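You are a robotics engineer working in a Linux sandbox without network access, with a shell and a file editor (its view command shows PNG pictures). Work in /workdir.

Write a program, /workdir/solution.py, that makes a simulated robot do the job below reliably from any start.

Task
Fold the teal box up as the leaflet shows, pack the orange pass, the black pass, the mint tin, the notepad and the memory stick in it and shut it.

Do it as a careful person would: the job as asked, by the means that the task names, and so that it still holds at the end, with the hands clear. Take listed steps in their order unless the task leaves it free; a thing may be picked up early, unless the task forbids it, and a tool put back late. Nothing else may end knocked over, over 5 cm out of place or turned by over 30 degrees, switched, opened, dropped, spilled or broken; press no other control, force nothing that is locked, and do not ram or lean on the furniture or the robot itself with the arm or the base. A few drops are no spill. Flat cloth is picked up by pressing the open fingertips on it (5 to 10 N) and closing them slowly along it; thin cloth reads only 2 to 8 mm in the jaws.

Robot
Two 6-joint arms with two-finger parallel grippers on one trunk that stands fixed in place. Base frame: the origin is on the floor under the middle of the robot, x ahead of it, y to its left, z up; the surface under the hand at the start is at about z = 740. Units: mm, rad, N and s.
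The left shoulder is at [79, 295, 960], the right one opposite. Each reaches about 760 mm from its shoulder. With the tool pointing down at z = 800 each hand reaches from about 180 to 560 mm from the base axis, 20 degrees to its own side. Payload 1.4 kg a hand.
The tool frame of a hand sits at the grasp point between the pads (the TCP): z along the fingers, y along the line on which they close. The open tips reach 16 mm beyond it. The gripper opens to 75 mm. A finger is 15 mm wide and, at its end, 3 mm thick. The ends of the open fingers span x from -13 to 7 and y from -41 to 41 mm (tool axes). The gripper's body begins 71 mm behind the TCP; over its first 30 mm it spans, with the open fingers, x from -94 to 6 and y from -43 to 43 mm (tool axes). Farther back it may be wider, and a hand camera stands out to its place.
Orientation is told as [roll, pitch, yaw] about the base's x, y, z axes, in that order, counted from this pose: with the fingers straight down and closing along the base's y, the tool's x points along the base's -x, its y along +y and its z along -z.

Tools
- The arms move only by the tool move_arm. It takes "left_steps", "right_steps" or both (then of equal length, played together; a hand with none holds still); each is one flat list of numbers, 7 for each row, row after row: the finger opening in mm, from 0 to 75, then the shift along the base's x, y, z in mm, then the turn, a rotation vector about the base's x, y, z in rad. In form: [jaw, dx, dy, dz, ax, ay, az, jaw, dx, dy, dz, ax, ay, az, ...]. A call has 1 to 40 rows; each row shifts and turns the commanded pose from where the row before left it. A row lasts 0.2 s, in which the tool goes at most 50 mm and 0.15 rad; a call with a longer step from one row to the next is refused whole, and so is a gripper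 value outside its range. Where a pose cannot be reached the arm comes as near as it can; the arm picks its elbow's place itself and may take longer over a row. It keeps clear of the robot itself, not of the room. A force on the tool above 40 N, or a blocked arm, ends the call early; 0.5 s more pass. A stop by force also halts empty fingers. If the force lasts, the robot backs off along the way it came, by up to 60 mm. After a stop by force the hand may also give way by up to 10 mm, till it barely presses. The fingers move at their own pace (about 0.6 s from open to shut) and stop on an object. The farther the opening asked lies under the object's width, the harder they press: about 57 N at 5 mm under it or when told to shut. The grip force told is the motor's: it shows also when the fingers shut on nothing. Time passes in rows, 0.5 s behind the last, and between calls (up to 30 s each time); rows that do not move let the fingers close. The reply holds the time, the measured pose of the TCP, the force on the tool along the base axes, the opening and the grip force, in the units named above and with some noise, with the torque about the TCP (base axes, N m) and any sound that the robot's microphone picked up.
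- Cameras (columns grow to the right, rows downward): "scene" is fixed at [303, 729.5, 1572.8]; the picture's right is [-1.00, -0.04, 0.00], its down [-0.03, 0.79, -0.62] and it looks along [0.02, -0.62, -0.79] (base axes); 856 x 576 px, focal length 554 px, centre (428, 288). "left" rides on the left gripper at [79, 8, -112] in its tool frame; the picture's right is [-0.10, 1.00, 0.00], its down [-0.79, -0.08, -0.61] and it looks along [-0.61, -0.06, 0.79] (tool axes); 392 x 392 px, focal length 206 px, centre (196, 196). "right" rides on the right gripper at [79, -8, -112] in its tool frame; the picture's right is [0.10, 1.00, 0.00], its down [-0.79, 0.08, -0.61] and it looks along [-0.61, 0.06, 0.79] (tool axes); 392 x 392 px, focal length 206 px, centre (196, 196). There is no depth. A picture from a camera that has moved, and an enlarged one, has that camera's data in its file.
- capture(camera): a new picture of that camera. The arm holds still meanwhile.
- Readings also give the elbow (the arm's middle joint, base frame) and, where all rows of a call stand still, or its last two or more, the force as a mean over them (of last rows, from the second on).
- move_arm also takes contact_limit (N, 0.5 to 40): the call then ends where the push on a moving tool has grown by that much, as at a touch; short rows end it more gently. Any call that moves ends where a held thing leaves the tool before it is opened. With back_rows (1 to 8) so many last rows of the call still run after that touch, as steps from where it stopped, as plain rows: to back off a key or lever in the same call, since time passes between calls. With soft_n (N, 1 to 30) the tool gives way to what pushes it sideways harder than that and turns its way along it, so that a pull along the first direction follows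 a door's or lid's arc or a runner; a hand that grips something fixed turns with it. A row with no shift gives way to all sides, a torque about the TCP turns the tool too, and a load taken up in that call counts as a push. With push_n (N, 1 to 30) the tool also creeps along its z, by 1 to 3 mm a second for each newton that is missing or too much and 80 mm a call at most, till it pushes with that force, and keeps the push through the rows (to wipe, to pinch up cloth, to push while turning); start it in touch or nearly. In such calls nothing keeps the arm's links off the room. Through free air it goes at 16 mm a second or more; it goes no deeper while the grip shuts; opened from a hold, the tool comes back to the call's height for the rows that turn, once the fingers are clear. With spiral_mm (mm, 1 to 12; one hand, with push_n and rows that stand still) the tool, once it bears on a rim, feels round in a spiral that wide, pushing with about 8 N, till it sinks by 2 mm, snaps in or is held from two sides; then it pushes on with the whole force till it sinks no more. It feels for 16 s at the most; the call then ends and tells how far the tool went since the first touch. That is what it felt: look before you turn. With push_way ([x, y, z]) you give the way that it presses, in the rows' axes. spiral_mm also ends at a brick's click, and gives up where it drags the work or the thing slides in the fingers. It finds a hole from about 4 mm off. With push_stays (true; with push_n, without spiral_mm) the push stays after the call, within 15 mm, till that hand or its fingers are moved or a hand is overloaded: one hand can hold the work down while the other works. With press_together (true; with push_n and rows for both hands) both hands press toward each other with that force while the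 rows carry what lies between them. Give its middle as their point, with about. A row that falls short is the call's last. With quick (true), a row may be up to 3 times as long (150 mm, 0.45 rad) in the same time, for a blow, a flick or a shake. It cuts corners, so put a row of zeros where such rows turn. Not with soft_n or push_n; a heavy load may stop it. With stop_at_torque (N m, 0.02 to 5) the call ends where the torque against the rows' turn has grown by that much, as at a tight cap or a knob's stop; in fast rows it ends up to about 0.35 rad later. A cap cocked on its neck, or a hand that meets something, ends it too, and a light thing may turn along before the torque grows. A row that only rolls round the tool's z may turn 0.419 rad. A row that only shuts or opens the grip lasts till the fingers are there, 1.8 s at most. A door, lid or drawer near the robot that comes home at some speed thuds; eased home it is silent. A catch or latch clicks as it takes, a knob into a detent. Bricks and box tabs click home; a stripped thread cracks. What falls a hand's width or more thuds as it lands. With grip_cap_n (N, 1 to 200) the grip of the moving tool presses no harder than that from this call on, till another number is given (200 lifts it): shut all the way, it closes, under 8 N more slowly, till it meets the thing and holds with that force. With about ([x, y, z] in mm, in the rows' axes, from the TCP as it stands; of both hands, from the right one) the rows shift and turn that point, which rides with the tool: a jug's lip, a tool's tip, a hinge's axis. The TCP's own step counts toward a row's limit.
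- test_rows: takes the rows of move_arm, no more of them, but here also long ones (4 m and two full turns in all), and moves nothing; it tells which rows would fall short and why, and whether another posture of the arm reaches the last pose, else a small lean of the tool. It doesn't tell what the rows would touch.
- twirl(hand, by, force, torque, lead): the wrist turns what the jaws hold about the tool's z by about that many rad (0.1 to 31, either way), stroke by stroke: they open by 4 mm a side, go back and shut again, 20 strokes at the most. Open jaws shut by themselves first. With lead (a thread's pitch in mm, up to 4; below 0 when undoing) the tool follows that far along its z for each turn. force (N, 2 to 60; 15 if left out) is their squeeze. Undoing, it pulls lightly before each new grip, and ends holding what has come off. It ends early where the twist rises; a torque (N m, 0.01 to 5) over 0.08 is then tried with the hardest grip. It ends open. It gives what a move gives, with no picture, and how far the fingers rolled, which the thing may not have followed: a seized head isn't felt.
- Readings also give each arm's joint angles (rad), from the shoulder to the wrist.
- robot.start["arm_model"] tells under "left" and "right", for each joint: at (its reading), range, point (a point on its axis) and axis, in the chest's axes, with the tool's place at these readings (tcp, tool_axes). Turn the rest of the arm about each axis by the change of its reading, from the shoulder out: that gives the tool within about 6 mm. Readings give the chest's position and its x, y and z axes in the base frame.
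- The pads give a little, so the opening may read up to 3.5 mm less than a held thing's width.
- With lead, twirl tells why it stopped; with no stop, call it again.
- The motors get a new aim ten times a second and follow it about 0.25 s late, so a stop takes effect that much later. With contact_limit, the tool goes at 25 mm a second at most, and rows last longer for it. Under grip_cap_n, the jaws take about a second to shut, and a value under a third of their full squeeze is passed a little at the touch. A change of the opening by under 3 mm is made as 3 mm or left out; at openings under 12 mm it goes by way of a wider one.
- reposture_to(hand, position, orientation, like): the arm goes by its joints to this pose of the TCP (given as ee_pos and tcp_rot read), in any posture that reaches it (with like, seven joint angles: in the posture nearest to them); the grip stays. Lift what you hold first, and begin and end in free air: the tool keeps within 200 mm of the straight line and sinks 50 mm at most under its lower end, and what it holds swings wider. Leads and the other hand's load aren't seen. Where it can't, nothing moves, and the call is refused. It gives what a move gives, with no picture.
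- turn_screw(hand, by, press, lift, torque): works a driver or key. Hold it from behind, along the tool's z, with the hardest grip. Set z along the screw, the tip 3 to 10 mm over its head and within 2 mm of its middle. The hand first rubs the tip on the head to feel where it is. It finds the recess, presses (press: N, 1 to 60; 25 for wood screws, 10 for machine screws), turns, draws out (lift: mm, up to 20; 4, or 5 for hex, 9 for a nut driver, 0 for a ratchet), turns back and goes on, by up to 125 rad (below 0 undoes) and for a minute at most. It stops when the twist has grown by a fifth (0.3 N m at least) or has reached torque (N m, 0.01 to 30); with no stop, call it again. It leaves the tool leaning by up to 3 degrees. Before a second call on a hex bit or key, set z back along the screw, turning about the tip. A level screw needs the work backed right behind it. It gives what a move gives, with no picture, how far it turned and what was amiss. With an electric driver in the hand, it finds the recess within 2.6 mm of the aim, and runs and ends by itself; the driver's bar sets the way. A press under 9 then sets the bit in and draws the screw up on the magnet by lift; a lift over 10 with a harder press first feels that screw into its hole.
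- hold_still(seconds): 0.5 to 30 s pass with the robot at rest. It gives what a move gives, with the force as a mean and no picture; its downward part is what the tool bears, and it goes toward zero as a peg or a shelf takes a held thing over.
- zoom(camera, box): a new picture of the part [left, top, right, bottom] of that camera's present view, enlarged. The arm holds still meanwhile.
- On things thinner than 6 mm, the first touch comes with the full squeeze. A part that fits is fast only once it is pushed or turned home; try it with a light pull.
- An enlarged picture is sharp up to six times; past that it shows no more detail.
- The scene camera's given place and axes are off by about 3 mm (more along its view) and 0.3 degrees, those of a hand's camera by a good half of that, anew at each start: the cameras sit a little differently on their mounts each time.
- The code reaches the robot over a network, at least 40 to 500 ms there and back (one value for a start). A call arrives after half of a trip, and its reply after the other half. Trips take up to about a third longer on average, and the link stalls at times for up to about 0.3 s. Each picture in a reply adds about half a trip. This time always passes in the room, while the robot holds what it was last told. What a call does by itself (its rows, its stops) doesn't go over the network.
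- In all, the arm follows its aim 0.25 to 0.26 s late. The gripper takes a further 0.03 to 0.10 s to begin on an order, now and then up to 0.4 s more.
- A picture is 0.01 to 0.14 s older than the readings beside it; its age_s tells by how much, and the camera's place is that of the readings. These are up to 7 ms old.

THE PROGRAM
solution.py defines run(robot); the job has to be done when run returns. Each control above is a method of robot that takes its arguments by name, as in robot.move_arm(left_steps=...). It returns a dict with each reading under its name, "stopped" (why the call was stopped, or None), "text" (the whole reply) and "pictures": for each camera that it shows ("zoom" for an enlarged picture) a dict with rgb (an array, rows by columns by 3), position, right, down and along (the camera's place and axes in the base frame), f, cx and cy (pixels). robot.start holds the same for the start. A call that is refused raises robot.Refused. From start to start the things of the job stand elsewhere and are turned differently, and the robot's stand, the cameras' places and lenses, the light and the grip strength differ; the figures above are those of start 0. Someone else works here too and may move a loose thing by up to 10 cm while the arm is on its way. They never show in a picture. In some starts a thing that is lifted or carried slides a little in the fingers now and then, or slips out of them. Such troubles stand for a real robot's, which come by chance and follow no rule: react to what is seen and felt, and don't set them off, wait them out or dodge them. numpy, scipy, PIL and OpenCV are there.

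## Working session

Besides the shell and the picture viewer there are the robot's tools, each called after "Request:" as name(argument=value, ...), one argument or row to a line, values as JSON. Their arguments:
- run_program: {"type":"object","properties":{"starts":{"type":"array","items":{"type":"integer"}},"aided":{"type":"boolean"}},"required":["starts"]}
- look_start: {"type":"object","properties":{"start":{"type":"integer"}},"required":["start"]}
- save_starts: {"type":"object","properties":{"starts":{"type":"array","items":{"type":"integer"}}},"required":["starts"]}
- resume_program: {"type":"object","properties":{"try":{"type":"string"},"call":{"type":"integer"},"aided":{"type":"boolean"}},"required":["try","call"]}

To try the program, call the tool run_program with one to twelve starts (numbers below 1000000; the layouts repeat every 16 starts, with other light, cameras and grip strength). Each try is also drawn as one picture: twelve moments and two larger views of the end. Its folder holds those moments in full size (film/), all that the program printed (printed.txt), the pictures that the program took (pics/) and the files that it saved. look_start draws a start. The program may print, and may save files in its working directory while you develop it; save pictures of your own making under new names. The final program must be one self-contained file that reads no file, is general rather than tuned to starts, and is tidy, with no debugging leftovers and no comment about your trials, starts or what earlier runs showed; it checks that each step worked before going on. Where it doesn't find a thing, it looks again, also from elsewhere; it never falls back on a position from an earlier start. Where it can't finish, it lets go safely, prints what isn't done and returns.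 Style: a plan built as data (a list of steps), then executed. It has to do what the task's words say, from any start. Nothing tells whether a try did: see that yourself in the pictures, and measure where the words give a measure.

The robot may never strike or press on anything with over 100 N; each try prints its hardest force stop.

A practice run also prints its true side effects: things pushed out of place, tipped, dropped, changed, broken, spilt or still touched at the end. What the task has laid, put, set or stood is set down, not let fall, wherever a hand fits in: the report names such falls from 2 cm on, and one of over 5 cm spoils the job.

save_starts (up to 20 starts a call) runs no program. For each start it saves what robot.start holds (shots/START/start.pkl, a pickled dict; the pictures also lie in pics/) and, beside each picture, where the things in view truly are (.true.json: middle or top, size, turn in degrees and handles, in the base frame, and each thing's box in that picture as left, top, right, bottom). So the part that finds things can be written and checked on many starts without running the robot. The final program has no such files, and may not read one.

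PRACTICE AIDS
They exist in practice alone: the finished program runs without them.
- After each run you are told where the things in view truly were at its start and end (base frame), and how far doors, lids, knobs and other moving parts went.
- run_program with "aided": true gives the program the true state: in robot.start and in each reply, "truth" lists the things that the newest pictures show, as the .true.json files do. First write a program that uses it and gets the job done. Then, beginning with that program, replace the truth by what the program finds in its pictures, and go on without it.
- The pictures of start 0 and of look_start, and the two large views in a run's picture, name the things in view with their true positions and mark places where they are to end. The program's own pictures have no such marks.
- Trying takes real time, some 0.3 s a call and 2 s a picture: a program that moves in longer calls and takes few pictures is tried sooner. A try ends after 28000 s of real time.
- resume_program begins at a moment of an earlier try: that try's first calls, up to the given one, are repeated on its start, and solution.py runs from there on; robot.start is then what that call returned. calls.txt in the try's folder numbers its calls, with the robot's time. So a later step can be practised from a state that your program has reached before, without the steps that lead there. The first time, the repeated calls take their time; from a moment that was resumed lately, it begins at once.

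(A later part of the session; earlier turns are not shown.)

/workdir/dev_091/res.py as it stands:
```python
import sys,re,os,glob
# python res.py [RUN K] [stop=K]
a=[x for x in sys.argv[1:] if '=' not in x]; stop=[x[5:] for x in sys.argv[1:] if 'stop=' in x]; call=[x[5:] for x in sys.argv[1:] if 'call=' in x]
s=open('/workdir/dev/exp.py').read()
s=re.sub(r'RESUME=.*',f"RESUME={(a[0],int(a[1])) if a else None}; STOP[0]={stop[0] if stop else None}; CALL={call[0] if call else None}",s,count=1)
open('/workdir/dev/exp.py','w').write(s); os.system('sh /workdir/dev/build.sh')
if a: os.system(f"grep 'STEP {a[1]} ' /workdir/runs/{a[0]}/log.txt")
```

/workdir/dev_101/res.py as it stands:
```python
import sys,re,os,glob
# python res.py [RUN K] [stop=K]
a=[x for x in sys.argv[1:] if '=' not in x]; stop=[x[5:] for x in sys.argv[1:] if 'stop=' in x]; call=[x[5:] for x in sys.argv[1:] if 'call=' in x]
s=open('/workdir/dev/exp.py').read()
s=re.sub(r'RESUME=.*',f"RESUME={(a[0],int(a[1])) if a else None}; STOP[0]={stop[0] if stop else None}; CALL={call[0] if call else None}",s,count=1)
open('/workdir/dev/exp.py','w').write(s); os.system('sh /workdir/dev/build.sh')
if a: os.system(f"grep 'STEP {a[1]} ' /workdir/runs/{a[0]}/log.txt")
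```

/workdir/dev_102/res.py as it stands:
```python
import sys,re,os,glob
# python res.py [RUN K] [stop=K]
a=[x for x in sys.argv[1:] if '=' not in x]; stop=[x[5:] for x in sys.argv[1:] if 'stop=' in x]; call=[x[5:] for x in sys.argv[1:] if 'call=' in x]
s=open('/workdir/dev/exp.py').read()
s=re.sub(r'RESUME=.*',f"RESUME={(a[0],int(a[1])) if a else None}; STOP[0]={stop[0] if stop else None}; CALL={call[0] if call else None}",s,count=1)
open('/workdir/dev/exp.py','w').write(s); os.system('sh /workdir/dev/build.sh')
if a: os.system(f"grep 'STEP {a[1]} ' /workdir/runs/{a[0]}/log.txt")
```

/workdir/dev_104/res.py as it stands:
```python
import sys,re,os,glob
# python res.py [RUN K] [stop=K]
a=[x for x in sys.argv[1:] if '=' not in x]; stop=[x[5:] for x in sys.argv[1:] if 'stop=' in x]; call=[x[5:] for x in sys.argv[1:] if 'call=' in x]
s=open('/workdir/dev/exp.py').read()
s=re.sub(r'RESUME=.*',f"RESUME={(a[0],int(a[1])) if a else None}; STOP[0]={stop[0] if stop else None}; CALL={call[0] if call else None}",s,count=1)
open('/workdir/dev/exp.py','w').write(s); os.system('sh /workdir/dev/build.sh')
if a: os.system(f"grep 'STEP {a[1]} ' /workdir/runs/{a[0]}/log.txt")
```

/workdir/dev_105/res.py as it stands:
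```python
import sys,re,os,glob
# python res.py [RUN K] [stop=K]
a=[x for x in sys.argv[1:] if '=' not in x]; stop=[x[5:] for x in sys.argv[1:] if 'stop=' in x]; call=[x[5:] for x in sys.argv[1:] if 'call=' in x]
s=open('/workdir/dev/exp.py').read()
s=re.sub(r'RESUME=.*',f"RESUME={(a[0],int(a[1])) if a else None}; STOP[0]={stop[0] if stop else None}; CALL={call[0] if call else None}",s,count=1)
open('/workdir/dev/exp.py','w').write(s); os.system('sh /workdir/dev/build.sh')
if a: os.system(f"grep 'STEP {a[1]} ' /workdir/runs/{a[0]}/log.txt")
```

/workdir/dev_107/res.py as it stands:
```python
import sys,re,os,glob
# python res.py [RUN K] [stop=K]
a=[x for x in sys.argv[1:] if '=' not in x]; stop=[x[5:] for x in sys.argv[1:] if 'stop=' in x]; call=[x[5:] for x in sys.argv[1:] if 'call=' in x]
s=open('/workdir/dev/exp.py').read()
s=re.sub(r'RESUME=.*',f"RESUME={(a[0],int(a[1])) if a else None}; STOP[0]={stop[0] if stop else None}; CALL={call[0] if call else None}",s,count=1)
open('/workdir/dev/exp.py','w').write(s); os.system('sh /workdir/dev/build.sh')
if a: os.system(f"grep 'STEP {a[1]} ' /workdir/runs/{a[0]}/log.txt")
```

```bash
cd /workdir/dev; python res.py; cd /workdir/runs; rm -f 08[0-9]_*/views*.pkl 07[0-9]_*/views*.pkl; df -h /workdir | tail -1
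```

```text
/dev/vda        252G   31G   51G  38% /
```

Request:
run_program(
  starts=[214,312,313,314,315,316,317,318,324,326,330,334],
  aided=true,
)

```text
start 214: the program ran to its end; ended at 1703 s after 796 calls; force stops 0; side effects: none; picture: runs/108_start214/film.png
truly, at the start (base frame, mm): teal box middle [509.0, 59.0, 741.0], turned 13.0 degrees; orange pass middle [446.0, -266.0, 748.0], turned 48.0 degrees; teal box inside top [508.0, 60.0, 743.0], turned 13.0 degrees; black pass middle [682.0, -235.0, 748.0], turned -95.0 degrees; mint tin middle [541.0, 587.0, 749.0], turned -12.0 degrees; notepad middle [449.0, 536.0, 749.0], turned -7.0 degrees; memory stick middle [704.0, 374.0, 749.0], turned 113.0 degrees; teal box left lid wing middle [336.0, 259.0, 741.0], turned to 0.0 degrees (shut 90.0, open 0.0); teal box left back ear middle [352.0, 143.0, 741.0], turned to 0.0 degrees (shut 90.0, open 0.0); green lanyard head middle [450.0, -689.0, 795.0], turned -90.0 degrees; teal box lid middle [456.0, 284.0, 741.0], turned to 0.0 degrees (shut 90.0, open 0.0); teal box back wall middle [482.0, 174.0, 741.0], turned to -0.0 degrees (shut 90.0, open 0.0); teal box lid flap middle [431.0, 389.0, 741.0], turned to 0.0 degrees (shut 90.0, open 0.0); teal box left side middle [379.0, 28.0, 741.0], turned to 0.0 degrees (shut 90.0, open 0.0); long lanyard rest middle [441.0, -765.0, 765.0], turned -90.0 degrees; teal box right lid wing middle [575.0, 315.0, 741.0], turned to 0.0 degrees (shut 90.0, open 0.0)
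truly, at the end (base frame, mm): teal box middle [412.0, 14.0, 741.0], turned -20.0 degrees; green lanyard head middle [450.0, -689.0, 795.0], turned -90.0 degrees; pass sleeve middle [350.0, -761.0, 784.0], turned -90.0 degrees; long lanyard rest middle [441.0, -765.0, 765.0], turned -90.0 degrees; teal box left back ear middle [369.0, 122.0, 768.0], turned to 92.8 degrees (shut 90.0, open 0.0)
truly, parts that move: teal box left lid wing turns from 90 (shut) to 0 (open) degrees: 0 at the start, 0 to 159.9 on the way, 91.1 at the end; teal box left back ear turns from 90 (shut) to 0 (open) degrees: 0 at the start, -78.9 to 156.4 on the way, 92.8 at the end; teal box lid turns from 90 (shut) to 0 (open) degrees: 0 at the start, -1.6 to 93.6 on the way, 93.2 at the end; teal box back wall turns from 90 (shut) to 0 (open) degrees: -0 at the start, -0.1 to 36.2 on the way, 36 at the end; teal box lid flap turns from 90 (shut) to 0 (open) degrees: 0 at the start, 0 to 139 on the way, 86.7 at the end; teal box left side turns from 90 (shut) to 0 (open) degrees: 0 at the start, 0 to 161.2 on the way, 90.5 at the end; teal box right lid wing turns from 90 (shut) to 0 (open) degrees: 0 at the start, 0 to 154.9 on the way, 92.2 at the end; teal box left front ear turns from 90 (shut) to 0 (open) degrees: -0 at the start, -78.9 to 140.8 on the way, 89.6 at the end

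start 312: the program ran to its end; ended at 1581 s after 669 calls; force stops 0; side effects: none; picture: runs/108_start312/film.png
truly, at the start (base frame, mm): teal box middle [386.0, -141.0, 741.0], turned -8.0 degrees; orange pass middle [384.0, -517.0, 748.0], turned -167.0 degrees; teal box inside top [386.0, -140.0, 743.0], turned -8.0 degrees; black pass middle [596.0, -453.0, 748.0], turned 81.0 degrees; mint tin middle [267.0, 304.0, 749.0], turned 138.0 degrees; notepad middle [480.0, 345.0, 749.0], turned -95.0 degrees; memory stick middle [617.0, 251.0, 749.0], turned -170.0 degrees; green lanyard head middle [300.0, -839.0, 795.0], turned -90.0 degrees; teal box inner wall middle [360.0, -317.0, 741.0], turned to -0.0 degrees (shut 90.0, open 0.0); teal box wall top middle [364.0, -288.0, 741.0], turned to -0.0 degrees (shut 90.0, open 0.0); teal box lid flap middle [434.0, 195.0, 741.0], turned to 0.0 degrees (shut 90.0, open 0.0); teal box front wall middle [369.0, -258.0, 741.0], turned to -0.0 degrees (shut 90.0, open 0.0); teal box left front ear middle [237.0, -239.0, 741.0], turned to -0.0 degrees (shut 90.0, open 0.0); long lanyard rest middle [291.0, -915.0, 765.0], turned -90.0 degrees; teal box right front ear middle [500.0, -277.0, 741.0], turned to -0.0 degrees (shut 90.0, open 0.0); teal box left lid wing middle [297.0, 108.0, 741.0], turned to 0.0 degrees (shut 90.0, open 0.0)
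truly, at the end (base frame, mm): teal box middle [369.0, -64.0, 741.0], turned -7.0 degrees; teal box wall top middle [357.0, -151.0, 794.0], turned to 90.9 degrees (shut 90.0, open 0.0); teal box front wall middle [357.0, -155.0, 768.0], turned to 89.5 degrees (shut 90.0, open 0.0); teal box inner wall middle [358.0, -148.0, 768.0], turned to 88.3 degrees (shut 90.0, open 0.0); teal box lid flap middle [358.0, -143.0, 766.0], turned to 85.7 degrees (shut 90.0, open 0.0)
truly, parts that move: teal box inner wall turns from 90 (shut) to 0 (open) degrees: -0 at the start, -0.9 to 109.8 on the way, 88.3 at the end; teal box wall top turns from 90 (shut) to 0 (open) degrees: -0 at the start, -0 to 110.7 on the way, 90.9 at the end; teal box lid flap turns from 90 (shut) to 0 (open) degrees: 0 at the start, 0 to 137.9 on the way, 85.7 at the end; teal box front wall turns from 90 (shut) to 0 (open) degrees: -0 at the start, -0.1 to 90.5 on the way, 89.5 at the end; teal box left front ear turns from 90 (shut) to 0 (open) degrees: -0 at the start, -75.5 to 139.8 on the way, 89.6 at the end; teal box right front ear turns from 90 (shut) to 0 (open) degrees: -0 at the start, -77 to 140.5 on the way, 89.6 at the end; teal box left lid wing turns from 90 (shut) to 0 (open) degrees: 0 at the start, 0 to 159.5 on the way, 90.1 at the end; teal box left side turns from 90 (shut) to 0 (open) degrees: 0 at the start, 0 to 160 on the way, 90.6 at the end

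start 313: the program ran to its end; ended at 1656 s after 800 calls; force stops 1, the hardest at 40 N; side effects: none; picture: runs/108_start313/film.png
truly, at the start (base frame, mm): teal box middle [445.0, -4.0, 741.0], turned -12.0 degrees; orange pass middle [350.0, -358.0, 748.0], turned -114.0 degrees; teal box inside top [445.0, -2.0, 743.0], turned -12.0 degrees; black pass middle [497.0, -427.0, 748.0], turned 24.0 degrees; mint tin middle [320.0, 384.0, 749.0], turned 46.0 degrees; notepad middle [396.0, 506.0, 749.0], turned 95.0 degrees; memory stick middle [506.0, 429.0, 749.0], turned 133.0 degrees; teal box left front ear middle [290.0, -92.0, 741.0], turned to -0.0 degrees (shut 90.0, open 0.0); teal box wall top middle [414.0, -149.0, 741.0], turned to -0.0 degrees (shut 90.0, open 0.0); teal box front wall middle [420.0, -120.0, 741.0], turned to -0.0 degrees (shut 90.0, open 0.0); teal box inner wall middle [408.0, -178.0, 741.0], turned to -0.0 degrees (shut 90.0, open 0.0); teal box left side middle [314.0, 23.0, 741.0], turned to 0.0 degrees (shut 90.0, open 0.0); teal box left back ear middle [338.0, 138.0, 741.0], turned to 0.0 degrees (shut 90.0, open 0.0); teal box left lid wing middle [373.0, 251.0, 741.0], turned to 0.0 degrees (shut 90.0, open 0.0); teal box right front ear middle [551.0, -146.0, 741.0], turned to -0.0 degrees (shut 90.0, open 0.0); teal box back wall middle [469.0, 112.0, 741.0], turned to -0.0 degrees (shut 90.0, open 0.0)
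truly, at the end (base frame, mm): teal box middle [362.0, -59.0, 741.0], turned -13.0 degrees; green lanyard head middle [350.0, -739.0, 795.0], turned -90.0 degrees; teal box wall top middle [342.0, -145.0, 795.0], turned to 89.7 degrees (shut 90.0, open 0.0); teal box front wall middle [342.0, -148.0, 768.0], turned to 89.5 degrees (shut 90.0, open 0.0); teal box inner wall middle [343.0, -141.0, 768.0], turned to 89.5 degrees (shut 90.0, open 0.0); teal box lid flap middle [344.0, -137.0, 770.0], turned to 87.4 degrees (shut 90.0, open 0.0); long lanyard rest middle [341.0, -815.0, 765.0], turned -90.0 degrees
truly, parts that move: teal box left front ear turns from 90 (shut) to 0 (open) degrees: -0 at the start, -78.1 to 140 on the way, 89.6 at the end; teal box wall top turns from 90 (shut) to 0 (open) degrees: -0 at the start, -0 to 98.3 on the way, 89.7 at the end; teal box front wall turns from 90 (shut) to 0 (open) degrees: -0 at the start, -0.1 to 90.5 on the way, 89.5 at the end; teal box inner wall turns from 90 (shut) to 0 (open) degrees: -0 at the start, -1.3 to 109.8 on the way, 89.5 at the end; teal box left side turns from 90 (shut) to 0 (open) degrees: 0 at the start, 0 to 160.8 on the way, 90.5 at the end; teal box left back ear turns from 90 (shut) to 0 (open) degrees: 0 at the start, -78 to 157.1 on the way, 93.1 at the end; teal box left lid wing turns from 90 (shut) to 0 (open) degrees: 0 at the start, 0 to 157.9 on the way, 90.5 at the end; teal box right front ear turns from 90 (shut) to 0 (open) degrees: -0 at the start, -76.4 to 136.5 on the way, 89.6 at the end

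start 314: the program ran to its end; ended at 1749 s after 741 calls; force stops 0; side effects: none; picture: runs/108_start314/film.png
truly, at the start (base frame, mm): teal box middle [425.0, 141.0, 741.0], turned 143.0 degrees; orange pass middle [414.0, -241.0, 748.0], turned -172.0 degrees; teal box inside top [424.0, 139.0, 743.0], turned 143.0 degrees; black pass middle [616.0, -221.0, 748.0], turned -101.0 degrees; mint tin middle [332.0, 510.0, 749.0], turned -69.0 degrees; notepad middle [540.0, 431.0, 749.0], turned -12.0 degrees; memory stick middle [427.0, 521.0, 749.0], turned 106.0 degrees; teal box right front ear middle [391.0, 315.0, 741.0], turned to 0.0 degrees (shut 90.0, open 0.0); teal box right side middle [319.0, 222.0, 741.0], turned to 0.0 degrees (shut 90.0, open 0.0); teal box lid flap middle [219.0, -129.0, 741.0], turned to 0.0 degrees (shut 90.0, open 0.0); teal box left lid wing middle [381.0, -120.0, 741.0], turned to 0.0 degrees (shut 90.0, open 0.0); teal box right back ear middle [248.0, 128.0, 741.0], turned to 0.0 degrees (shut 90.0, open 0.0); teal box front wall middle [497.0, 235.0, 741.0], turned to -0.0 degrees (shut 90.0, open 0.0); teal box wall top middle [515.0, 259.0, 741.0], turned to -0.0 degrees (shut 90.0, open 0.0); teal box inner wall middle [533.0, 282.0, 741.0], turned to -0.0 degrees (shut 90.0, open 0.0); teal box lid middle [285.0, -43.0, 741.0], turned to -0.0 degrees (shut 90.0, open 0.0)
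truly, at the end (base frame, mm): teal box middle [356.0, 86.0, 741.0], turned 178.0 degrees; teal box inside top [356.0, 85.0, 743.0], turned 178.0 degrees; green lanyard head middle [350.0, -689.0, 795.0], turned -90.0 degrees; pass sleeve middle [250.0, -761.0, 784.0], turned -90.0 degrees; teal box right front ear middle [282.0, 177.0, 768.0], turned to 89.6 degrees (shut 90.0, open 0.0); teal box wall top middle [359.0, 175.0, 795.0], turned to 90.1 degrees (shut 90.0, open 0.0); teal box front wall middle [359.0, 178.0, 768.0], turned to 89.5 degrees (shut 90.0, open 0.0); long lanyard rest middle [341.0, -765.0, 765.0], turned -90.0 degrees; teal box lid flap middle [358.0, 167.0, 773.0], turned to 87.6 degrees (shut 90.0, open 0.0); teal box right side middle [250.0, 89.0, 768.0], turned to 90.5 degrees (shut 90.0, open 0.0); teal box right lid wing middle [254.0, 86.0, 774.0], turned to 89.5 degrees (shut 90.0, open 0.0); teal box lid middle [356.0, 79.0, 795.0], turned to 92.1 degrees (shut 90.0, open 0.0)
truly, parts that move: teal box right front ear turns from 90 (shut) to 0 (open) degrees: 0 at the start, -72.3 to 138.4 on the way, 89.6 at the end; teal box right side turns from 90 (shut) to 0 (open) degrees: 0 at the start, 0 to 159.5 on the way, 90.5 at the end; teal box lid flap turns from 90 (shut) to 0 (open) degrees: 0 at the start, 0 to 129.5 on the way, 87.6 at the end; teal box left lid wing turns from 90 (shut) to 0 (open) degrees: 0 at the start, 0 to 158.7 on the way, 94.7 at the end; teal box right back ear turns from 90 (shut) to 0 (open) degrees: 0 at the start, -73.9 to 155.3 on the way, 90.6 at the end; teal box front wall turns from 90 (shut) to 0 (open) degrees: -0 at the start, -0.1 to 90.6 on the way, 89.5 at the end; teal box wall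 top turns from 90 (shut) to 0 (open) degrees: -0 at the start, -0 to 106 on the way, 90.1 at the end; teal box inner wall turns from 90 (shut) to 0 (open) degrees: -0 at the start, -0 to 109.7 on the way, 89.1 at the end

start 315: the program ran to its end; ended at 1590 s after 741 calls; force stops 0; side effects: none; picture: runs/108_start315/film.png
truly, at the start (base frame, mm): teal box middle [326.0, -21.0, 741.0], turned 3.0 degrees; orange pass middle [248.0, -390.0, 748.0], turned -22.0 degrees; teal box inside top [326.0, -19.0, 743.0], turned 3.0 degrees; black pass middle [375.0, -315.0, 748.0], turned -23.0 degrees; mint tin middle [506.0, 480.0, 749.0], turned 124.0 degrees; notepad middle [488.0, 349.0, 749.0], turned 118.0 degrees; memory stick middle [324.0, 481.0, 749.0], turned 124.0 degrees; teal box front wall middle [331.0, -139.0, 741.0], turned to -0.0 degrees (shut 90.0, open 0.0); teal box wall top middle [332.0, -169.0, 741.0], turned to -0.0 degrees (shut 90.0, open 0.0); teal box lid middle [316.0, 210.0, 741.0], turned to 0.0 degrees (shut 90.0, open 0.0); teal box inner wall middle [334.0, -198.0, 741.0], turned to -0.0 degrees (shut 90.0, open 0.0); teal box left front ear middle [198.0, -144.0, 741.0], turned to -0.0 degrees (shut 90.0, open 0.0); teal box lid flap middle [311.0, 319.0, 741.0], turned to 0.0 degrees (shut 90.0, open 0.0); teal box left side middle [193.0, -26.0, 741.0], turned to 0.0 degrees (shut 90.0, open 0.0); teal box right front ear middle [464.0, -132.0, 741.0], turned to -0.0 degrees (shut 90.0, open 0.0); teal box right side middle [459.0, -15.0, 741.0], turned to 0.0 degrees (shut 90.0, open 0.0)
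truly, at the end (base frame, mm): green lanyard head middle [250.0, -689.0, 795.0], turned -90.0 degrees; long lanyard rest middle [241.0, -765.0, 765.0], turned -90.0 degrees; teal box wall top middle [389.0, -126.0, 795.0], turned to 89.5 degrees (shut 90.0, open 0.0); teal box front wall middle [389.0, -130.0, 768.0], turned to 89.5 degrees (shut 90.0, open 0.0); teal box inner wall middle [389.0, -123.0, 769.0], turned to 89.7 degrees (shut 90.0, open 0.0); teal box lid flap middle [389.0, -118.0, 766.0], turned to 86.3 degrees (shut 90.0, open 0.0)
truly, parts that move: teal box front wall turns from 90 (shut) to 0 (open) degrees: -0 at the start, -0.1 to 90.6 on the way, 89.5 at the end; teal box wall top turns from 90 (shut) to 0 (open) degrees: -0 at the start, -0 to 98.4 on the way, 89.5 at the end; teal box lid turns from 90 (shut) to 0 (open) degrees: 0 at the start, -1.6 to 93.8 on the way, 93.6 at the end; teal box inner wall turns from 90 (shut) to 0 (open) degrees: -0 at the start, -1.1 to 109.3 on the way, 89.7 at the end; teal box left front ear turns from 90 (shut) to 0 (open) degrees: -0 at the start, -40.6 to 140.7 on the way, 89.6 at the end; teal box lid flap turns from 90 (shut) to 0 (open) degrees: 0 at the start, 0 to 136.8 on the way, 86.3 at the end; teal box left side turns from 90 (shut) to 0 (open) degrees: 0 at the start, 0 to 152.1 on the way, 90.4 at the end; teal box right front ear turns from 90 (shut) to 0 (open) degrees: -0 at the start, -46.7 to 146.1 on the way, 89.6 at the end

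start 316: the program ran to its end; ended at 1553 s after 718 calls; force stops 1, the hardest at 40 N; side effects: none; picture: runs/108_start316/film.png
truly, at the start (base frame, mm): teal box middle [425.0, -112.0, 741.0], turned -9.0 degrees; orange pass middle [271.0, -417.0, 748.0], turned 86.0 degrees; teal box inside top [425.0, -110.0, 743.0], turned -9.0 degrees; black pass middle [406.0, -477.0, 748.0], turned 1.0 degrees; mint tin middle [298.0, 270.0, 749.0], turned -152.0 degrees; notepad middle [304.0, 451.0, 749.0], turned 174.0 degrees; memory stick middle [446.0, 350.0, 749.0], turned 137.0 degrees; teal box left lid wing middle [339.0, 139.0, 741.0], turned to 0.0 degrees (shut 90.0, open 0.0); teal box left back ear middle [311.0, 24.0, 741.0], turned to 0.0 degrees (shut 90.0, open 0.0); green lanyard head middle [300.0, -789.0, 795.0], turned -90.0 degrees; teal box lid middle [460.0, 117.0, 741.0], turned to 0.0 degrees (shut 90.0, open 0.0); teal box back wall middle [443.0, 5.0, 741.0], turned to -0.0 degrees (shut 90.0, open 0.0); teal box lid flap middle [476.0, 224.0, 741.0], turned to 0.0 degrees (shut 90.0, open 0.0); teal box left side middle [293.0, -92.0, 741.0], turned to 0.0 degrees (shut 90.0, open 0.0); teal box inner wall middle [398.0, -287.0, 741.0], turned to -0.0 degrees (shut 90.0, open 0.0); teal box wall top middle [402.0, -258.0, 741.0], turned to -0.0 degrees (shut 90.0, open 0.0)
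truly, at the end (base frame, mm): teal box wall top middle [355.0, -206.0, 795.0], turned to 89.8 degrees (shut 90.0, open 0.0); teal box front wall middle [355.0, -209.0, 768.0], turned to 89.5 degrees (shut 90.0, open 0.0); teal box inner wall middle [355.0, -202.0, 768.0], turned to 89.4 degrees (shut 90.0, open 0.0); teal box lid flap middle [355.0, -197.0, 769.0], turned to 86.5 degrees (shut 90.0, open 0.0); green lanyard head middle [300.0, -789.0, 795.0], turned -90.0 degrees; teal box left side middle [250.0, -115.0, 768.0], turned to 90.3 degrees (shut 90.0, open 0.0); teal box left lid wing middle [255.0, -111.0, 772.0], turned to 90.6 degrees (shut 90.0, open 0.0); teal box lid middle [357.0, -110.0, 793.0], turned to 93.3 degrees (shut 90.0, open 0.0)
truly, parts that move: teal box left lid wing turns from 90 (shut) to 0 (open) degrees: 0 at the start, 0 to 160.7 on the way, 90.6 at the end; teal box left back ear turns from 90 (shut) to 0 (open) degrees: 0 at the start, -76 to 157.5 on the way, 93.6 at the end; teal box lid turns from 90 (shut) to 0 (open) degrees: 0 at the start, -1.7 to 93.6 on the way, 93.3 at the end; teal box back wall turns from 90 (shut) to 0 (open) degrees: -0 at the start, -0.2 to 87.7 on the way, 87.7 at the end; teal box lid flap turns from 90 (shut) to 0 (open) degrees: 0 at the start, 0 to 136.1 on the way, 86.5 at the end; teal box left side turns from 90 (shut) to 0 (open) degrees: 0 at the start, 0 to 160.2 on the way, 90.3 at the end; teal box inner wall turns from 90 (shut) to 0 (open) degrees: -0 at the start, -2.7 to 110.3 on the way, 89.4 at the end; teal box wall top turns from 90 (shut) to 0 (open) degrees: -0 at the start, -0 to 105.6 on the way, 89.8 at the end

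start 317: the program ran to its end; ended at 1643 s after 782 calls; force stops 0; side effects: none; picture: runs/108_start317/film.png
truly, at the start (base frame, mm): teal box middle [382.0, -137.0, 741.0], turned 31.0 degrees; orange pass middle [371.0, -456.0, 748.0], turned -34.0 degrees; teal box inside top [381.0, -136.0, 743.0], turned 31.0 degrees; black pass middle [572.0, -341.0, 748.0], turned 129.0 degrees; mint tin middle [492.0, 338.0, 749.0], turned -11.0 degrees; notepad middle [458.0, 226.0, 749.0], turned -91.0 degrees; memory stick middle [537.0, 448.0, 749.0], turned -5.0 degrees; teal box left side middle [268.0, -205.0, 741.0], turned to 0.0 degrees (shut 90.0, open 0.0); teal box left back ear middle [208.0, -104.0, 741.0], turned to 0.0 degrees (shut 90.0, open 0.0); teal box back wall middle [322.0, -35.0, 741.0], turned to -0.0 degrees (shut 90.0, open 0.0); teal box left front ear middle [328.0, -306.0, 741.0], turned to -0.0 degrees (shut 90.0, open 0.0); teal box front wall middle [443.0, -239.0, 741.0], turned to -0.0 degrees (shut 90.0, open 0.0); teal box wall top middle [458.0, -264.0, 741.0], turned to -0.0 degrees (shut 90.0, open 0.0); teal box left lid wing middle [157.0, 2.0, 741.0], turned to 0.0 degrees (shut 90.0, open 0.0); teal box lid middle [264.0, 62.0, 741.0], turned to -0.0 degrees (shut 90.0, open 0.0); teal box right side middle [497.0, -69.0, 741.0], turned to 0.0 degrees (shut 90.0, open 0.0)
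truly, at the end (base frame, mm): green lanyard head middle [300.0, -789.0, 795.0], turned -90.0 degrees; teal box wall top middle [362.0, -165.0, 794.0], turned to 90.5 degrees (shut 90.0, open 0.0); teal box front wall middle [362.0, -169.0, 768.0], turned to 89.5 degrees (shut 90.0, open 0.0); teal box inner wall middle [362.0, -161.0, 768.0], turned to 88.7 degrees (shut 90.0, open 0.0); teal box lid flap middle [362.0, -157.0, 766.0], turned to 85.5 degrees (shut 90.0, open 0.0)
truly, parts that move: teal box left side turns from 90 (shut) to 0 (open) degrees: 0 at the start, 0 to 159.4 on the way, 90.2 at the end; teal box left back ear turns from 90 (shut) to 0 (open) degrees: 0 at the start, -73.6 to 156.6 on the way, 92.6 at the end; teal box back wall turns from 90 (shut) to 0 (open) degrees: -0 at the start, -0 to 88.1 on the way, 87.9 at the end; teal box left front ear turns from 90 (shut) to 0 (open) degrees: -0 at the start, -72.3 to 139.8 on the way, 89.6 at the end; teal box front wall turns from 90 (shut) to 0 (open) degrees: -0 at the start, -0.1 to 90.6 on the way, 89.5 at the end; teal box wall top turns from 90 (shut) to 0 (open) degrees: -0 at the start, -0 to 109 on the way, 90.5 at the end; teal box left lid wing turns from 90 (shut) to 0 (open) degrees: 0 at the start, 0 to 159.1 on the way, 91.3 at the end; teal box lid turns from 90 (shut) to 0 (open) degrees: -0 at the start, -1.7 to 94.3 on the way, 94.3 at the end

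start 318: the program ran to its end; ended at 1931 s after 888 calls; force stops 0; side effects: none; picture: runs/108_start318/film.png
truly, at the start (base frame, mm): teal box middle [454.0, 42.0, 741.0], turned -10.0 degrees; orange pass middle [347.0, -234.0, 748.0], turned 11.0 degrees; teal box inside top [454.0, 44.0, 743.0], turned -10.0 degrees; black pass middle [705.0, -250.0, 748.0], turned 34.0 degrees; mint tin middle [535.0, 450.0, 749.0], turned -5.0 degrees; notepad middle [545.0, 578.0, 749.0], turned 167.0 degrees; memory stick middle [340.0, 483.0, 749.0], turned -162.0 degrees; teal box left front ear middle [303.0, -51.0, 741.0], turned to -0.0 degrees (shut 90.0, open 0.0); teal box left side middle [323.0, 65.0, 741.0], turned to 0.0 degrees (shut 90.0, open 0.0); teal box front wall middle [434.0, -74.0, 741.0], turned to -0.0 degrees (shut 90.0, open 0.0); teal box wall top middle [428.0, -104.0, 741.0], turned to -0.0 degrees (shut 90.0, open 0.0); teal box inner wall middle [423.0, -133.0, 741.0], turned to -0.0 degrees (shut 90.0, open 0.0); teal box left back ear middle [343.0, 181.0, 741.0], turned to 0.0 degrees (shut 90.0, open 0.0); teal box back wall middle [474.0, 159.0, 741.0], turned to -0.0 degrees (shut 90.0, open 0.0); teal box right front ear middle [565.0, -96.0, 741.0], turned to -0.0 degrees (shut 90.0, open 0.0); teal box right side middle [585.0, 19.0, 741.0], turned to 0.0 degrees (shut 90.0, open 0.0)
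truly, at the end (base frame, mm): teal box middle [343.0, -53.0, 741.0], turned -14.0 degrees; green lanyard head middle [350.0, -689.0, 795.0], turned -90.0 degrees; pass sleeve middle [250.0, -761.0, 784.0], turned -90.0 degrees; long lanyard rest middle [341.0, -765.0, 765.0], turned -90.0 degrees; teal box wall top middle [321.0, -139.0, 795.0], turned to 90.2 degrees (shut 90.0, open 0.0); teal box front wall middle [321.0, -142.0, 768.0], turned to 89.5 degrees (shut 90.0, open 0.0); teal box inner wall middle [322.0, -135.0, 768.0], turned to 89.0 degrees (shut 90.0, open 0.0); teal box lid flap middle [323.0, -131.0, 772.0], turned to 87.4 degrees (shut 90.0, open 0.0)
truly, parts that move: teal box left front ear turns from 90 (shut) to 0 (open) degrees: -0 at the start, -77.6 to 141.5 on the way, 89.6 at the end; teal box left side turns from 90 (shut) to 0 (open) degrees: 0 at the start, 0 to 160.6 on the way, 90.6 at the end; teal box front wall turns from 90 (shut) to 0 (open) degrees: -0 at the start, -0.1 to 90.6 on the way, 89.5 at the end; teal box wall top turns from 90 (shut) to 0 (open) degrees: -0 at the start, -0 to 106.3 on the way, 90.2 at the end; teal box inner wall turns from 90 (shut) to 0 (open) degrees: -0 at the start, -3.9 to 109.7 on the way, 89 at the end; teal box left back ear turns from 90 (shut) to 0 (open) degrees: 0 at the start, -77.5 to 157.6 on the way, 91.4 at the end; teal box back wall turns from 90 (shut) to 0 (open) degrees: -0 at the start, -0.1 to 87.8 on the way, 87.8 at the end; teal box right front ear turns from 90 (shut) to 0 (open) degrees: -0 at the start, -77.6 to 140.9 on the way, 89.6 at the end

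start 324: the program ran to its end; ended at 1979 s after 951 calls; force stops 0; side effects: none; picture: runs/108_start324/film.png
truly, at the start (base frame, mm): teal box middle [522.0, -85.0, 741.0], turned 32.0 degrees; orange pass middle [418.0, -334.0, 748.0], turned 51.0 degrees; teal box inside top [521.0, -84.0, 743.0], turned 32.0 degrees; black pass middle [631.0, -383.0, 748.0], turned 0.0 degrees; mint tin middle [536.0, 287.0, 749.0], turned -44.0 degrees; notepad middle [651.0, 494.0, 749.0], turned -43.0 degrees; memory stick middle [446.0, 491.0, 749.0], turned 15.0 degrees; teal box left back ear middle [347.0, -55.0, 741.0], turned to 0.0 degrees (shut 90.0, open 0.0); teal box left side middle [408.0, -155.0, 741.0], turned to 0.0 degrees (shut 90.0, open 0.0); teal box left lid wing middle [294.0, 51.0, 741.0], turned to 0.0 degrees (shut 90.0, open 0.0); teal box left front ear middle [470.0, -255.0, 741.0], turned to -0.0 degrees (shut 90.0, open 0.0); teal box back wall middle [460.0, 16.0, 741.0], turned to -0.0 degrees (shut 90.0, open 0.0); teal box lid middle [401.0, 112.0, 741.0], turned to -0.0 degrees (shut 90.0, open 0.0); teal box front wall middle [584.0, -186.0, 741.0], turned to -0.0 degrees (shut 90.0, open 0.0); teal box wall top middle [599.0, -211.0, 741.0], turned to -0.0 degrees (shut 90.0, open 0.0); teal box inner wall middle [615.0, -236.0, 741.0], turned to -0.0 degrees (shut 90.0, open 0.0)
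truly, at the end (base frame, mm): teal box middle [395.0, -33.0, 741.0], turned -7.0 degrees; green lanyard head middle [450.0, -739.0, 795.0], turned -90.0 degrees; pass sleeve middle [350.0, -811.0, 784.0], turned -90.0 degrees; teal box wall top middle [384.0, -121.0, 795.0], turned to 90.0 degrees (shut 90.0, open 0.0); teal box front wall middle [384.0, -124.0, 768.0], turned to 89.5 degrees (shut 90.0, open 0.0); teal box inner wall middle [385.0, -117.0, 768.0], turned to 89.2 degrees (shut 90.0, open 0.0); teal box lid flap middle [385.0, -113.0, 774.0], turned to 87.7 degrees (shut 90.0, open 0.0)
truly, parts that move: teal box left back ear turns from 90 (shut) to 0 (open) degrees: 0 at the start, -78.1 to 153.3 on the way, 90 at the end; teal box left side turns from 90 (shut) to 0 (open) degrees: 0 at the start, 0 to 160.8 on the way, 90.4 at the end; teal box left lid wing turns from 90 (shut) to 0 (open) degrees: 0 at the start, 0 to 157.4 on the way, 91.7 at the end; teal box left front ear turns from 90 (shut) to 0 (open) degrees: -0 at the start, -78.2 to 142.8 on the way, 89.6 at the end; teal box back wall turns from 90 (shut) to 0 (open) degrees: -0 at the start, -0.1 to 90.6 on the way, 87.6 at the end; teal box lid turns from 90 (shut) to 0 (open) degrees: -0 at the start, -1.6 to 92 on the way, 92 at the end; teal box front wall turns from 90 (shut) to 0 (open) degrees: -0 at the start, -0.1 to 90.5 on the way, 89.5 at the end; teal box wall top turns from 90 (shut) to 0 (open) degrees: -0 at the start, -0 to 105.5 on the way, 90 at the end

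start 326: the program ran to its end; ended at 1761 s after 878 calls; force stops 0; side effects: none; picture: runs/108_start326/film.png
truly, at the start (base frame, mm): teal box middle [509.0, 59.0, 741.0], turned 13.0 degrees; orange pass middle [446.0, -266.0, 748.0], turned 48.0 degrees; teal box inside top [508.0, 60.0, 743.0], turned 13.0 degrees; black pass middle [682.0, -235.0, 748.0], turned -95.0 degrees; mint tin middle [541.0, 587.0, 749.0], turned -12.0 degrees; notepad middle [449.0, 536.0, 749.0], turned -7.0 degrees; memory stick middle [704.0, 374.0, 749.0], turned 113.0 degrees; teal box left lid wing middle [336.0, 259.0, 741.0], turned to 0.0 degrees (shut 90.0, open 0.0); teal box left back ear middle [352.0, 143.0, 741.0], turned to 0.0 degrees (shut 90.0, open 0.0); teal box lid middle [456.0, 284.0, 741.0], turned to 0.0 degrees (shut 90.0, open 0.0); teal box lid flap middle [431.0, 389.0, 741.0], turned to 0.0 degrees (shut 90.0, open 0.0); teal box back wall middle [482.0, 174.0, 741.0], turned to -0.0 degrees (shut 90.0, open 0.0); teal box left side middle [379.0, 28.0, 741.0], turned to 0.0 degrees (shut 90.0, open 0.0); teal box right lid wing middle [575.0, 315.0, 741.0], turned to 0.0 degrees (shut 90.0, open 0.0); green lanyard head middle [450.0, -689.0, 795.0], turned -90.0 degrees; teal box right back ear middle [611.0, 203.0, 741.0], turned to 0.0 degrees (shut 90.0, open 0.0)
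truly, at the end (base frame, mm): teal box middle [407.0, -12.0, 741.0], turned -19.0 degrees; green lanyard head middle [450.0, -689.0, 795.0], turned -90.0 degrees; pass sleeve middle [350.0, -761.0, 784.0], turned -90.0 degrees; long lanyard rest middle [441.0, -765.0, 765.0], turned -90.0 degrees; teal box wall top middle [378.0, -95.0, 795.0], turned to 90.4 degrees (shut 90.0, open 0.0); teal box front wall middle [377.0, -99.0, 768.0], turned to 89.5 degrees (shut 90.0, open 0.0); teal box inner wall middle [379.0, -92.0, 768.0], turned to 88.8 degrees (shut 90.0, open 0.0)
truly, parts that move: teal box left lid wing turns from 90 (shut) to 0 (open) degrees: 0 at the start, 0 to 155.9 on the way, 90.5 at the end; teal box left back ear turns from 90 (shut) to 0 (open) degrees: 0 at the start, -75.9 to 158.7 on the way, 93.9 at the end; teal box lid turns from 90 (shut) to 0 (open) degrees: 0 at the start, -1.6 to 93.4 on the way, 93.4 at the end; teal box lid flap turns from 90 (shut) to 0 (open) degrees: 0 at the start, 0 to 140.8 on the way, 86.5 at the end; teal box back wall turns from 90 (shut) to 0 (open) degrees: -0 at the start, -0.1 to 88.1 on the way, 88.1 at the end; teal box left side turns from 90 (shut) to 0 (open) degrees: 0 at the start, 0 to 160.4 on the way, 90.4 at the end; teal box right lid wing turns from 90 (shut) to 0 (open) degrees: 0 at the start, 0 to 157.9 on the way, 94 at the end; teal box right back ear turns from 90 (shut) to 0 (open) degrees: 0 at the start, -76 to 168.3 on the way, 94 at the end

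start 330: the program ran to its end; ended at 1690 s after 803 calls; force stops 0; side effects: none; picture: runs/108_start330/film.png
truly, at the start (base frame, mm): teal box middle [425.0, 141.0, 741.0], turned 143.0 degrees; orange pass middle [414.0, -241.0, 748.0], turned -172.0 degrees; teal box inside top [424.0, 139.0, 743.0], turned 143.0 degrees; black pass middle [616.0, -221.0, 748.0], turned -101.0 degrees; mint tin middle [332.0, 510.0, 749.0], turned -69.0 degrees; notepad middle [540.0, 431.0, 749.0], turned -12.0 degrees; memory stick middle [427.0, 521.0, 749.0], turned 106.0 degrees; teal box lid flap middle [219.0, -129.0, 741.0], turned to 0.0 degrees (shut 90.0, open 0.0); teal box left lid wing middle [381.0, -120.0, 741.0], turned to 0.0 degrees (shut 90.0, open 0.0); teal box lid middle [285.0, -43.0, 741.0], turned to -0.0 degrees (shut 90.0, open 0.0); teal box right front ear middle [391.0, 315.0, 741.0], turned to 0.0 degrees (shut 90.0, open 0.0); teal box left back ear middle [460.0, -33.0, 741.0], turned to 0.0 degrees (shut 90.0, open 0.0); long lanyard rest middle [341.0, -765.0, 765.0], turned -90.0 degrees
truly, at the end (base frame, mm): teal box middle [357.0, 86.0, 741.0], turned 178.0 degrees; green lanyard head middle [350.0, -689.0, 795.0], turned -90.0 degrees; pass sleeve middle [250.0, -761.0, 784.0], turned -90.0 degrees; teal box wall top middle [360.0, 175.0, 794.0], turned to 91.5 degrees (shut 90.0, open 0.0); teal box front wall middle [360.0, 178.0, 768.0], turned to 89.5 degrees (shut 90.0, open 0.0); teal box inner wall middle [360.0, 171.0, 768.0], turned to 87.7 degrees (shut 90.0, open 0.0); teal box lid flap middle [360.0, 167.0, 773.0], turned to 87.6 degrees (shut 90.0, open 0.0); long lanyard rest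 middle [341.0, -765.0, 765.0], turned -90.0 degrees; teal box right side middle [251.0, 90.0, 768.0], turned to 90.6 degrees (shut 90.0, open 0.0); teal box right lid wing middle [255.0, 86.0, 774.0], turned to 90.2 degrees (shut 90.0, open 0.0); teal box lid middle [357.0, 79.0, 795.0], turned to 92.1 degrees (shut 90.0, open 0.0)
truly, parts that move: teal box lid flap turns from 90 (shut) to 0 (open) degrees: 0 at the start, 0 to 129 on the way, 87.6 at the end; teal box left lid wing turns from 90 (shut) to 0 (open) degrees: 0 at the start, 0 to 159.8 on the way, 95.2 at the end; teal box lid turns from 90 (shut) to 0 (open) degrees: -0 at the start, -1.7 to 92.1 on the way, 92.1 at the end; teal box right front ear turns from 90 (shut) to 0 (open) degrees: 0 at the start, -72.7 to 138.5 on the way, 89.6 at the end; teal box left back ear turns from 90 (shut) to 0 (open) degrees: 0 at the start, -75.5 to 169.3 on the way, 91.2 at the end; teal box right side turns from 90 (shut) to 0 (open) degrees: 0 at the start, 0 to 159.7 on the way, 90.6 at the end; teal box inner wall turns from 90 (shut) to 0 (open) degrees: -0 at the start, -3 to 110.7 on the way, 87.7 at the end; teal box wall top turns from 90 (shut) to 0 (open) degrees: -0 at the start, -0 to 104.3 on the way, 91.5 at the end

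start 334: the program ran to its end; ended at 1695 s after 762 calls; force stops 0; side effects: none; picture: runs/108_start334/film.png
truly, at the start (base frame, mm): teal box middle [454.0, 42.0, 741.0], turned -10.0 degrees; orange pass middle [347.0, -234.0, 748.0], turned 11.0 degrees; teal box inside top [454.0, 44.0, 743.0], turned -10.0 degrees; black pass middle [705.0, -250.0, 748.0], turned 34.0 degrees; mint tin middle [535.0, 450.0, 749.0], turned -5.0 degrees; notepad middle [545.0, 578.0, 749.0], turned 167.0 degrees; memory stick middle [340.0, 483.0, 749.0], turned -162.0 degrees; green lanyard head middle [350.0, -689.0, 795.0], turned -90.0 degrees; teal box left lid wing middle [374.0, 295.0, 741.0], turned to 0.0 degrees (shut 90.0, open 0.0); teal box inner wall middle [423.0, -133.0, 741.0], turned to -0.0 degrees (shut 90.0, open 0.0); teal box wall top middle [428.0, -104.0, 741.0], turned to -0.0 degrees (shut 90.0, open 0.0); teal box lid flap middle [513.0, 377.0, 741.0], turned to 0.0 degrees (shut 90.0, open 0.0); teal box left front ear middle [303.0, -51.0, 741.0], turned to -0.0 degrees (shut 90.0, open 0.0); teal box front wall middle [434.0, -74.0, 741.0], turned to -0.0 degrees (shut 90.0, open 0.0); teal box left back ear middle [343.0, 181.0, 741.0], turned to 0.0 degrees (shut 90.0, open 0.0); long lanyard rest middle [341.0, -765.0, 765.0], turned -90.0 degrees
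truly, at the end (base frame, mm): teal box middle [401.0, -23.0, 741.0], turned -11.0 degrees; green lanyard head middle [350.0, -689.0, 795.0], turned -90.0 degrees; pass sleeve middle [250.0, -761.0, 784.0], turned -90.0 degrees; long lanyard rest middle [341.0, -765.0, 765.0], turned -90.0 degrees; teal box wall top middle [383.0, -109.0, 794.0], turned to 92.2 degrees (shut 90.0, open 0.0); teal box left back ear middle [342.0, 77.0, 768.0], turned to 93.0 degrees (shut 90.0, open 0.0)
truly, parts that move: teal box left lid wing turns from 90 (shut) to 0 (open) degrees: 0 at the start, 0 to 158.6 on the way, 90.7 at the end; teal box inner wall turns from 90 (shut) to 0 (open) degrees: -0 at the start, -4.6 to 110.1 on the way, 87 at the end; teal box wall top turns from 90 (shut) to 0 (open) degrees: -0 at the start, -0 to 113 on the way, 92.2 at the end; teal box lid flap turns from 90 (shut) to 0 (open) degrees: 0 at the start, 0 to 136.7 on the way, 86.6 at the end; teal box left front ear turns from 90 (shut) to 0 (open) degrees: -0 at the start, -78.6 to 143 on the way, 89.6 at the end; teal box front wall turns from 90 (shut) to 0 (open) degrees: -0 at the start, -0.1 to 90.5 on the way, 89.5 at the end; teal box left back ear turns from 90 (shut) to 0 (open) degrees: 0 at the start, -78.5 to 156.8 on the way, 93 at the end; teal box lid turns from 90 (shut) to 0 (open) degrees: 0 at the start, -1.6 to 93.5 on the way, 93.3 at the end
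```

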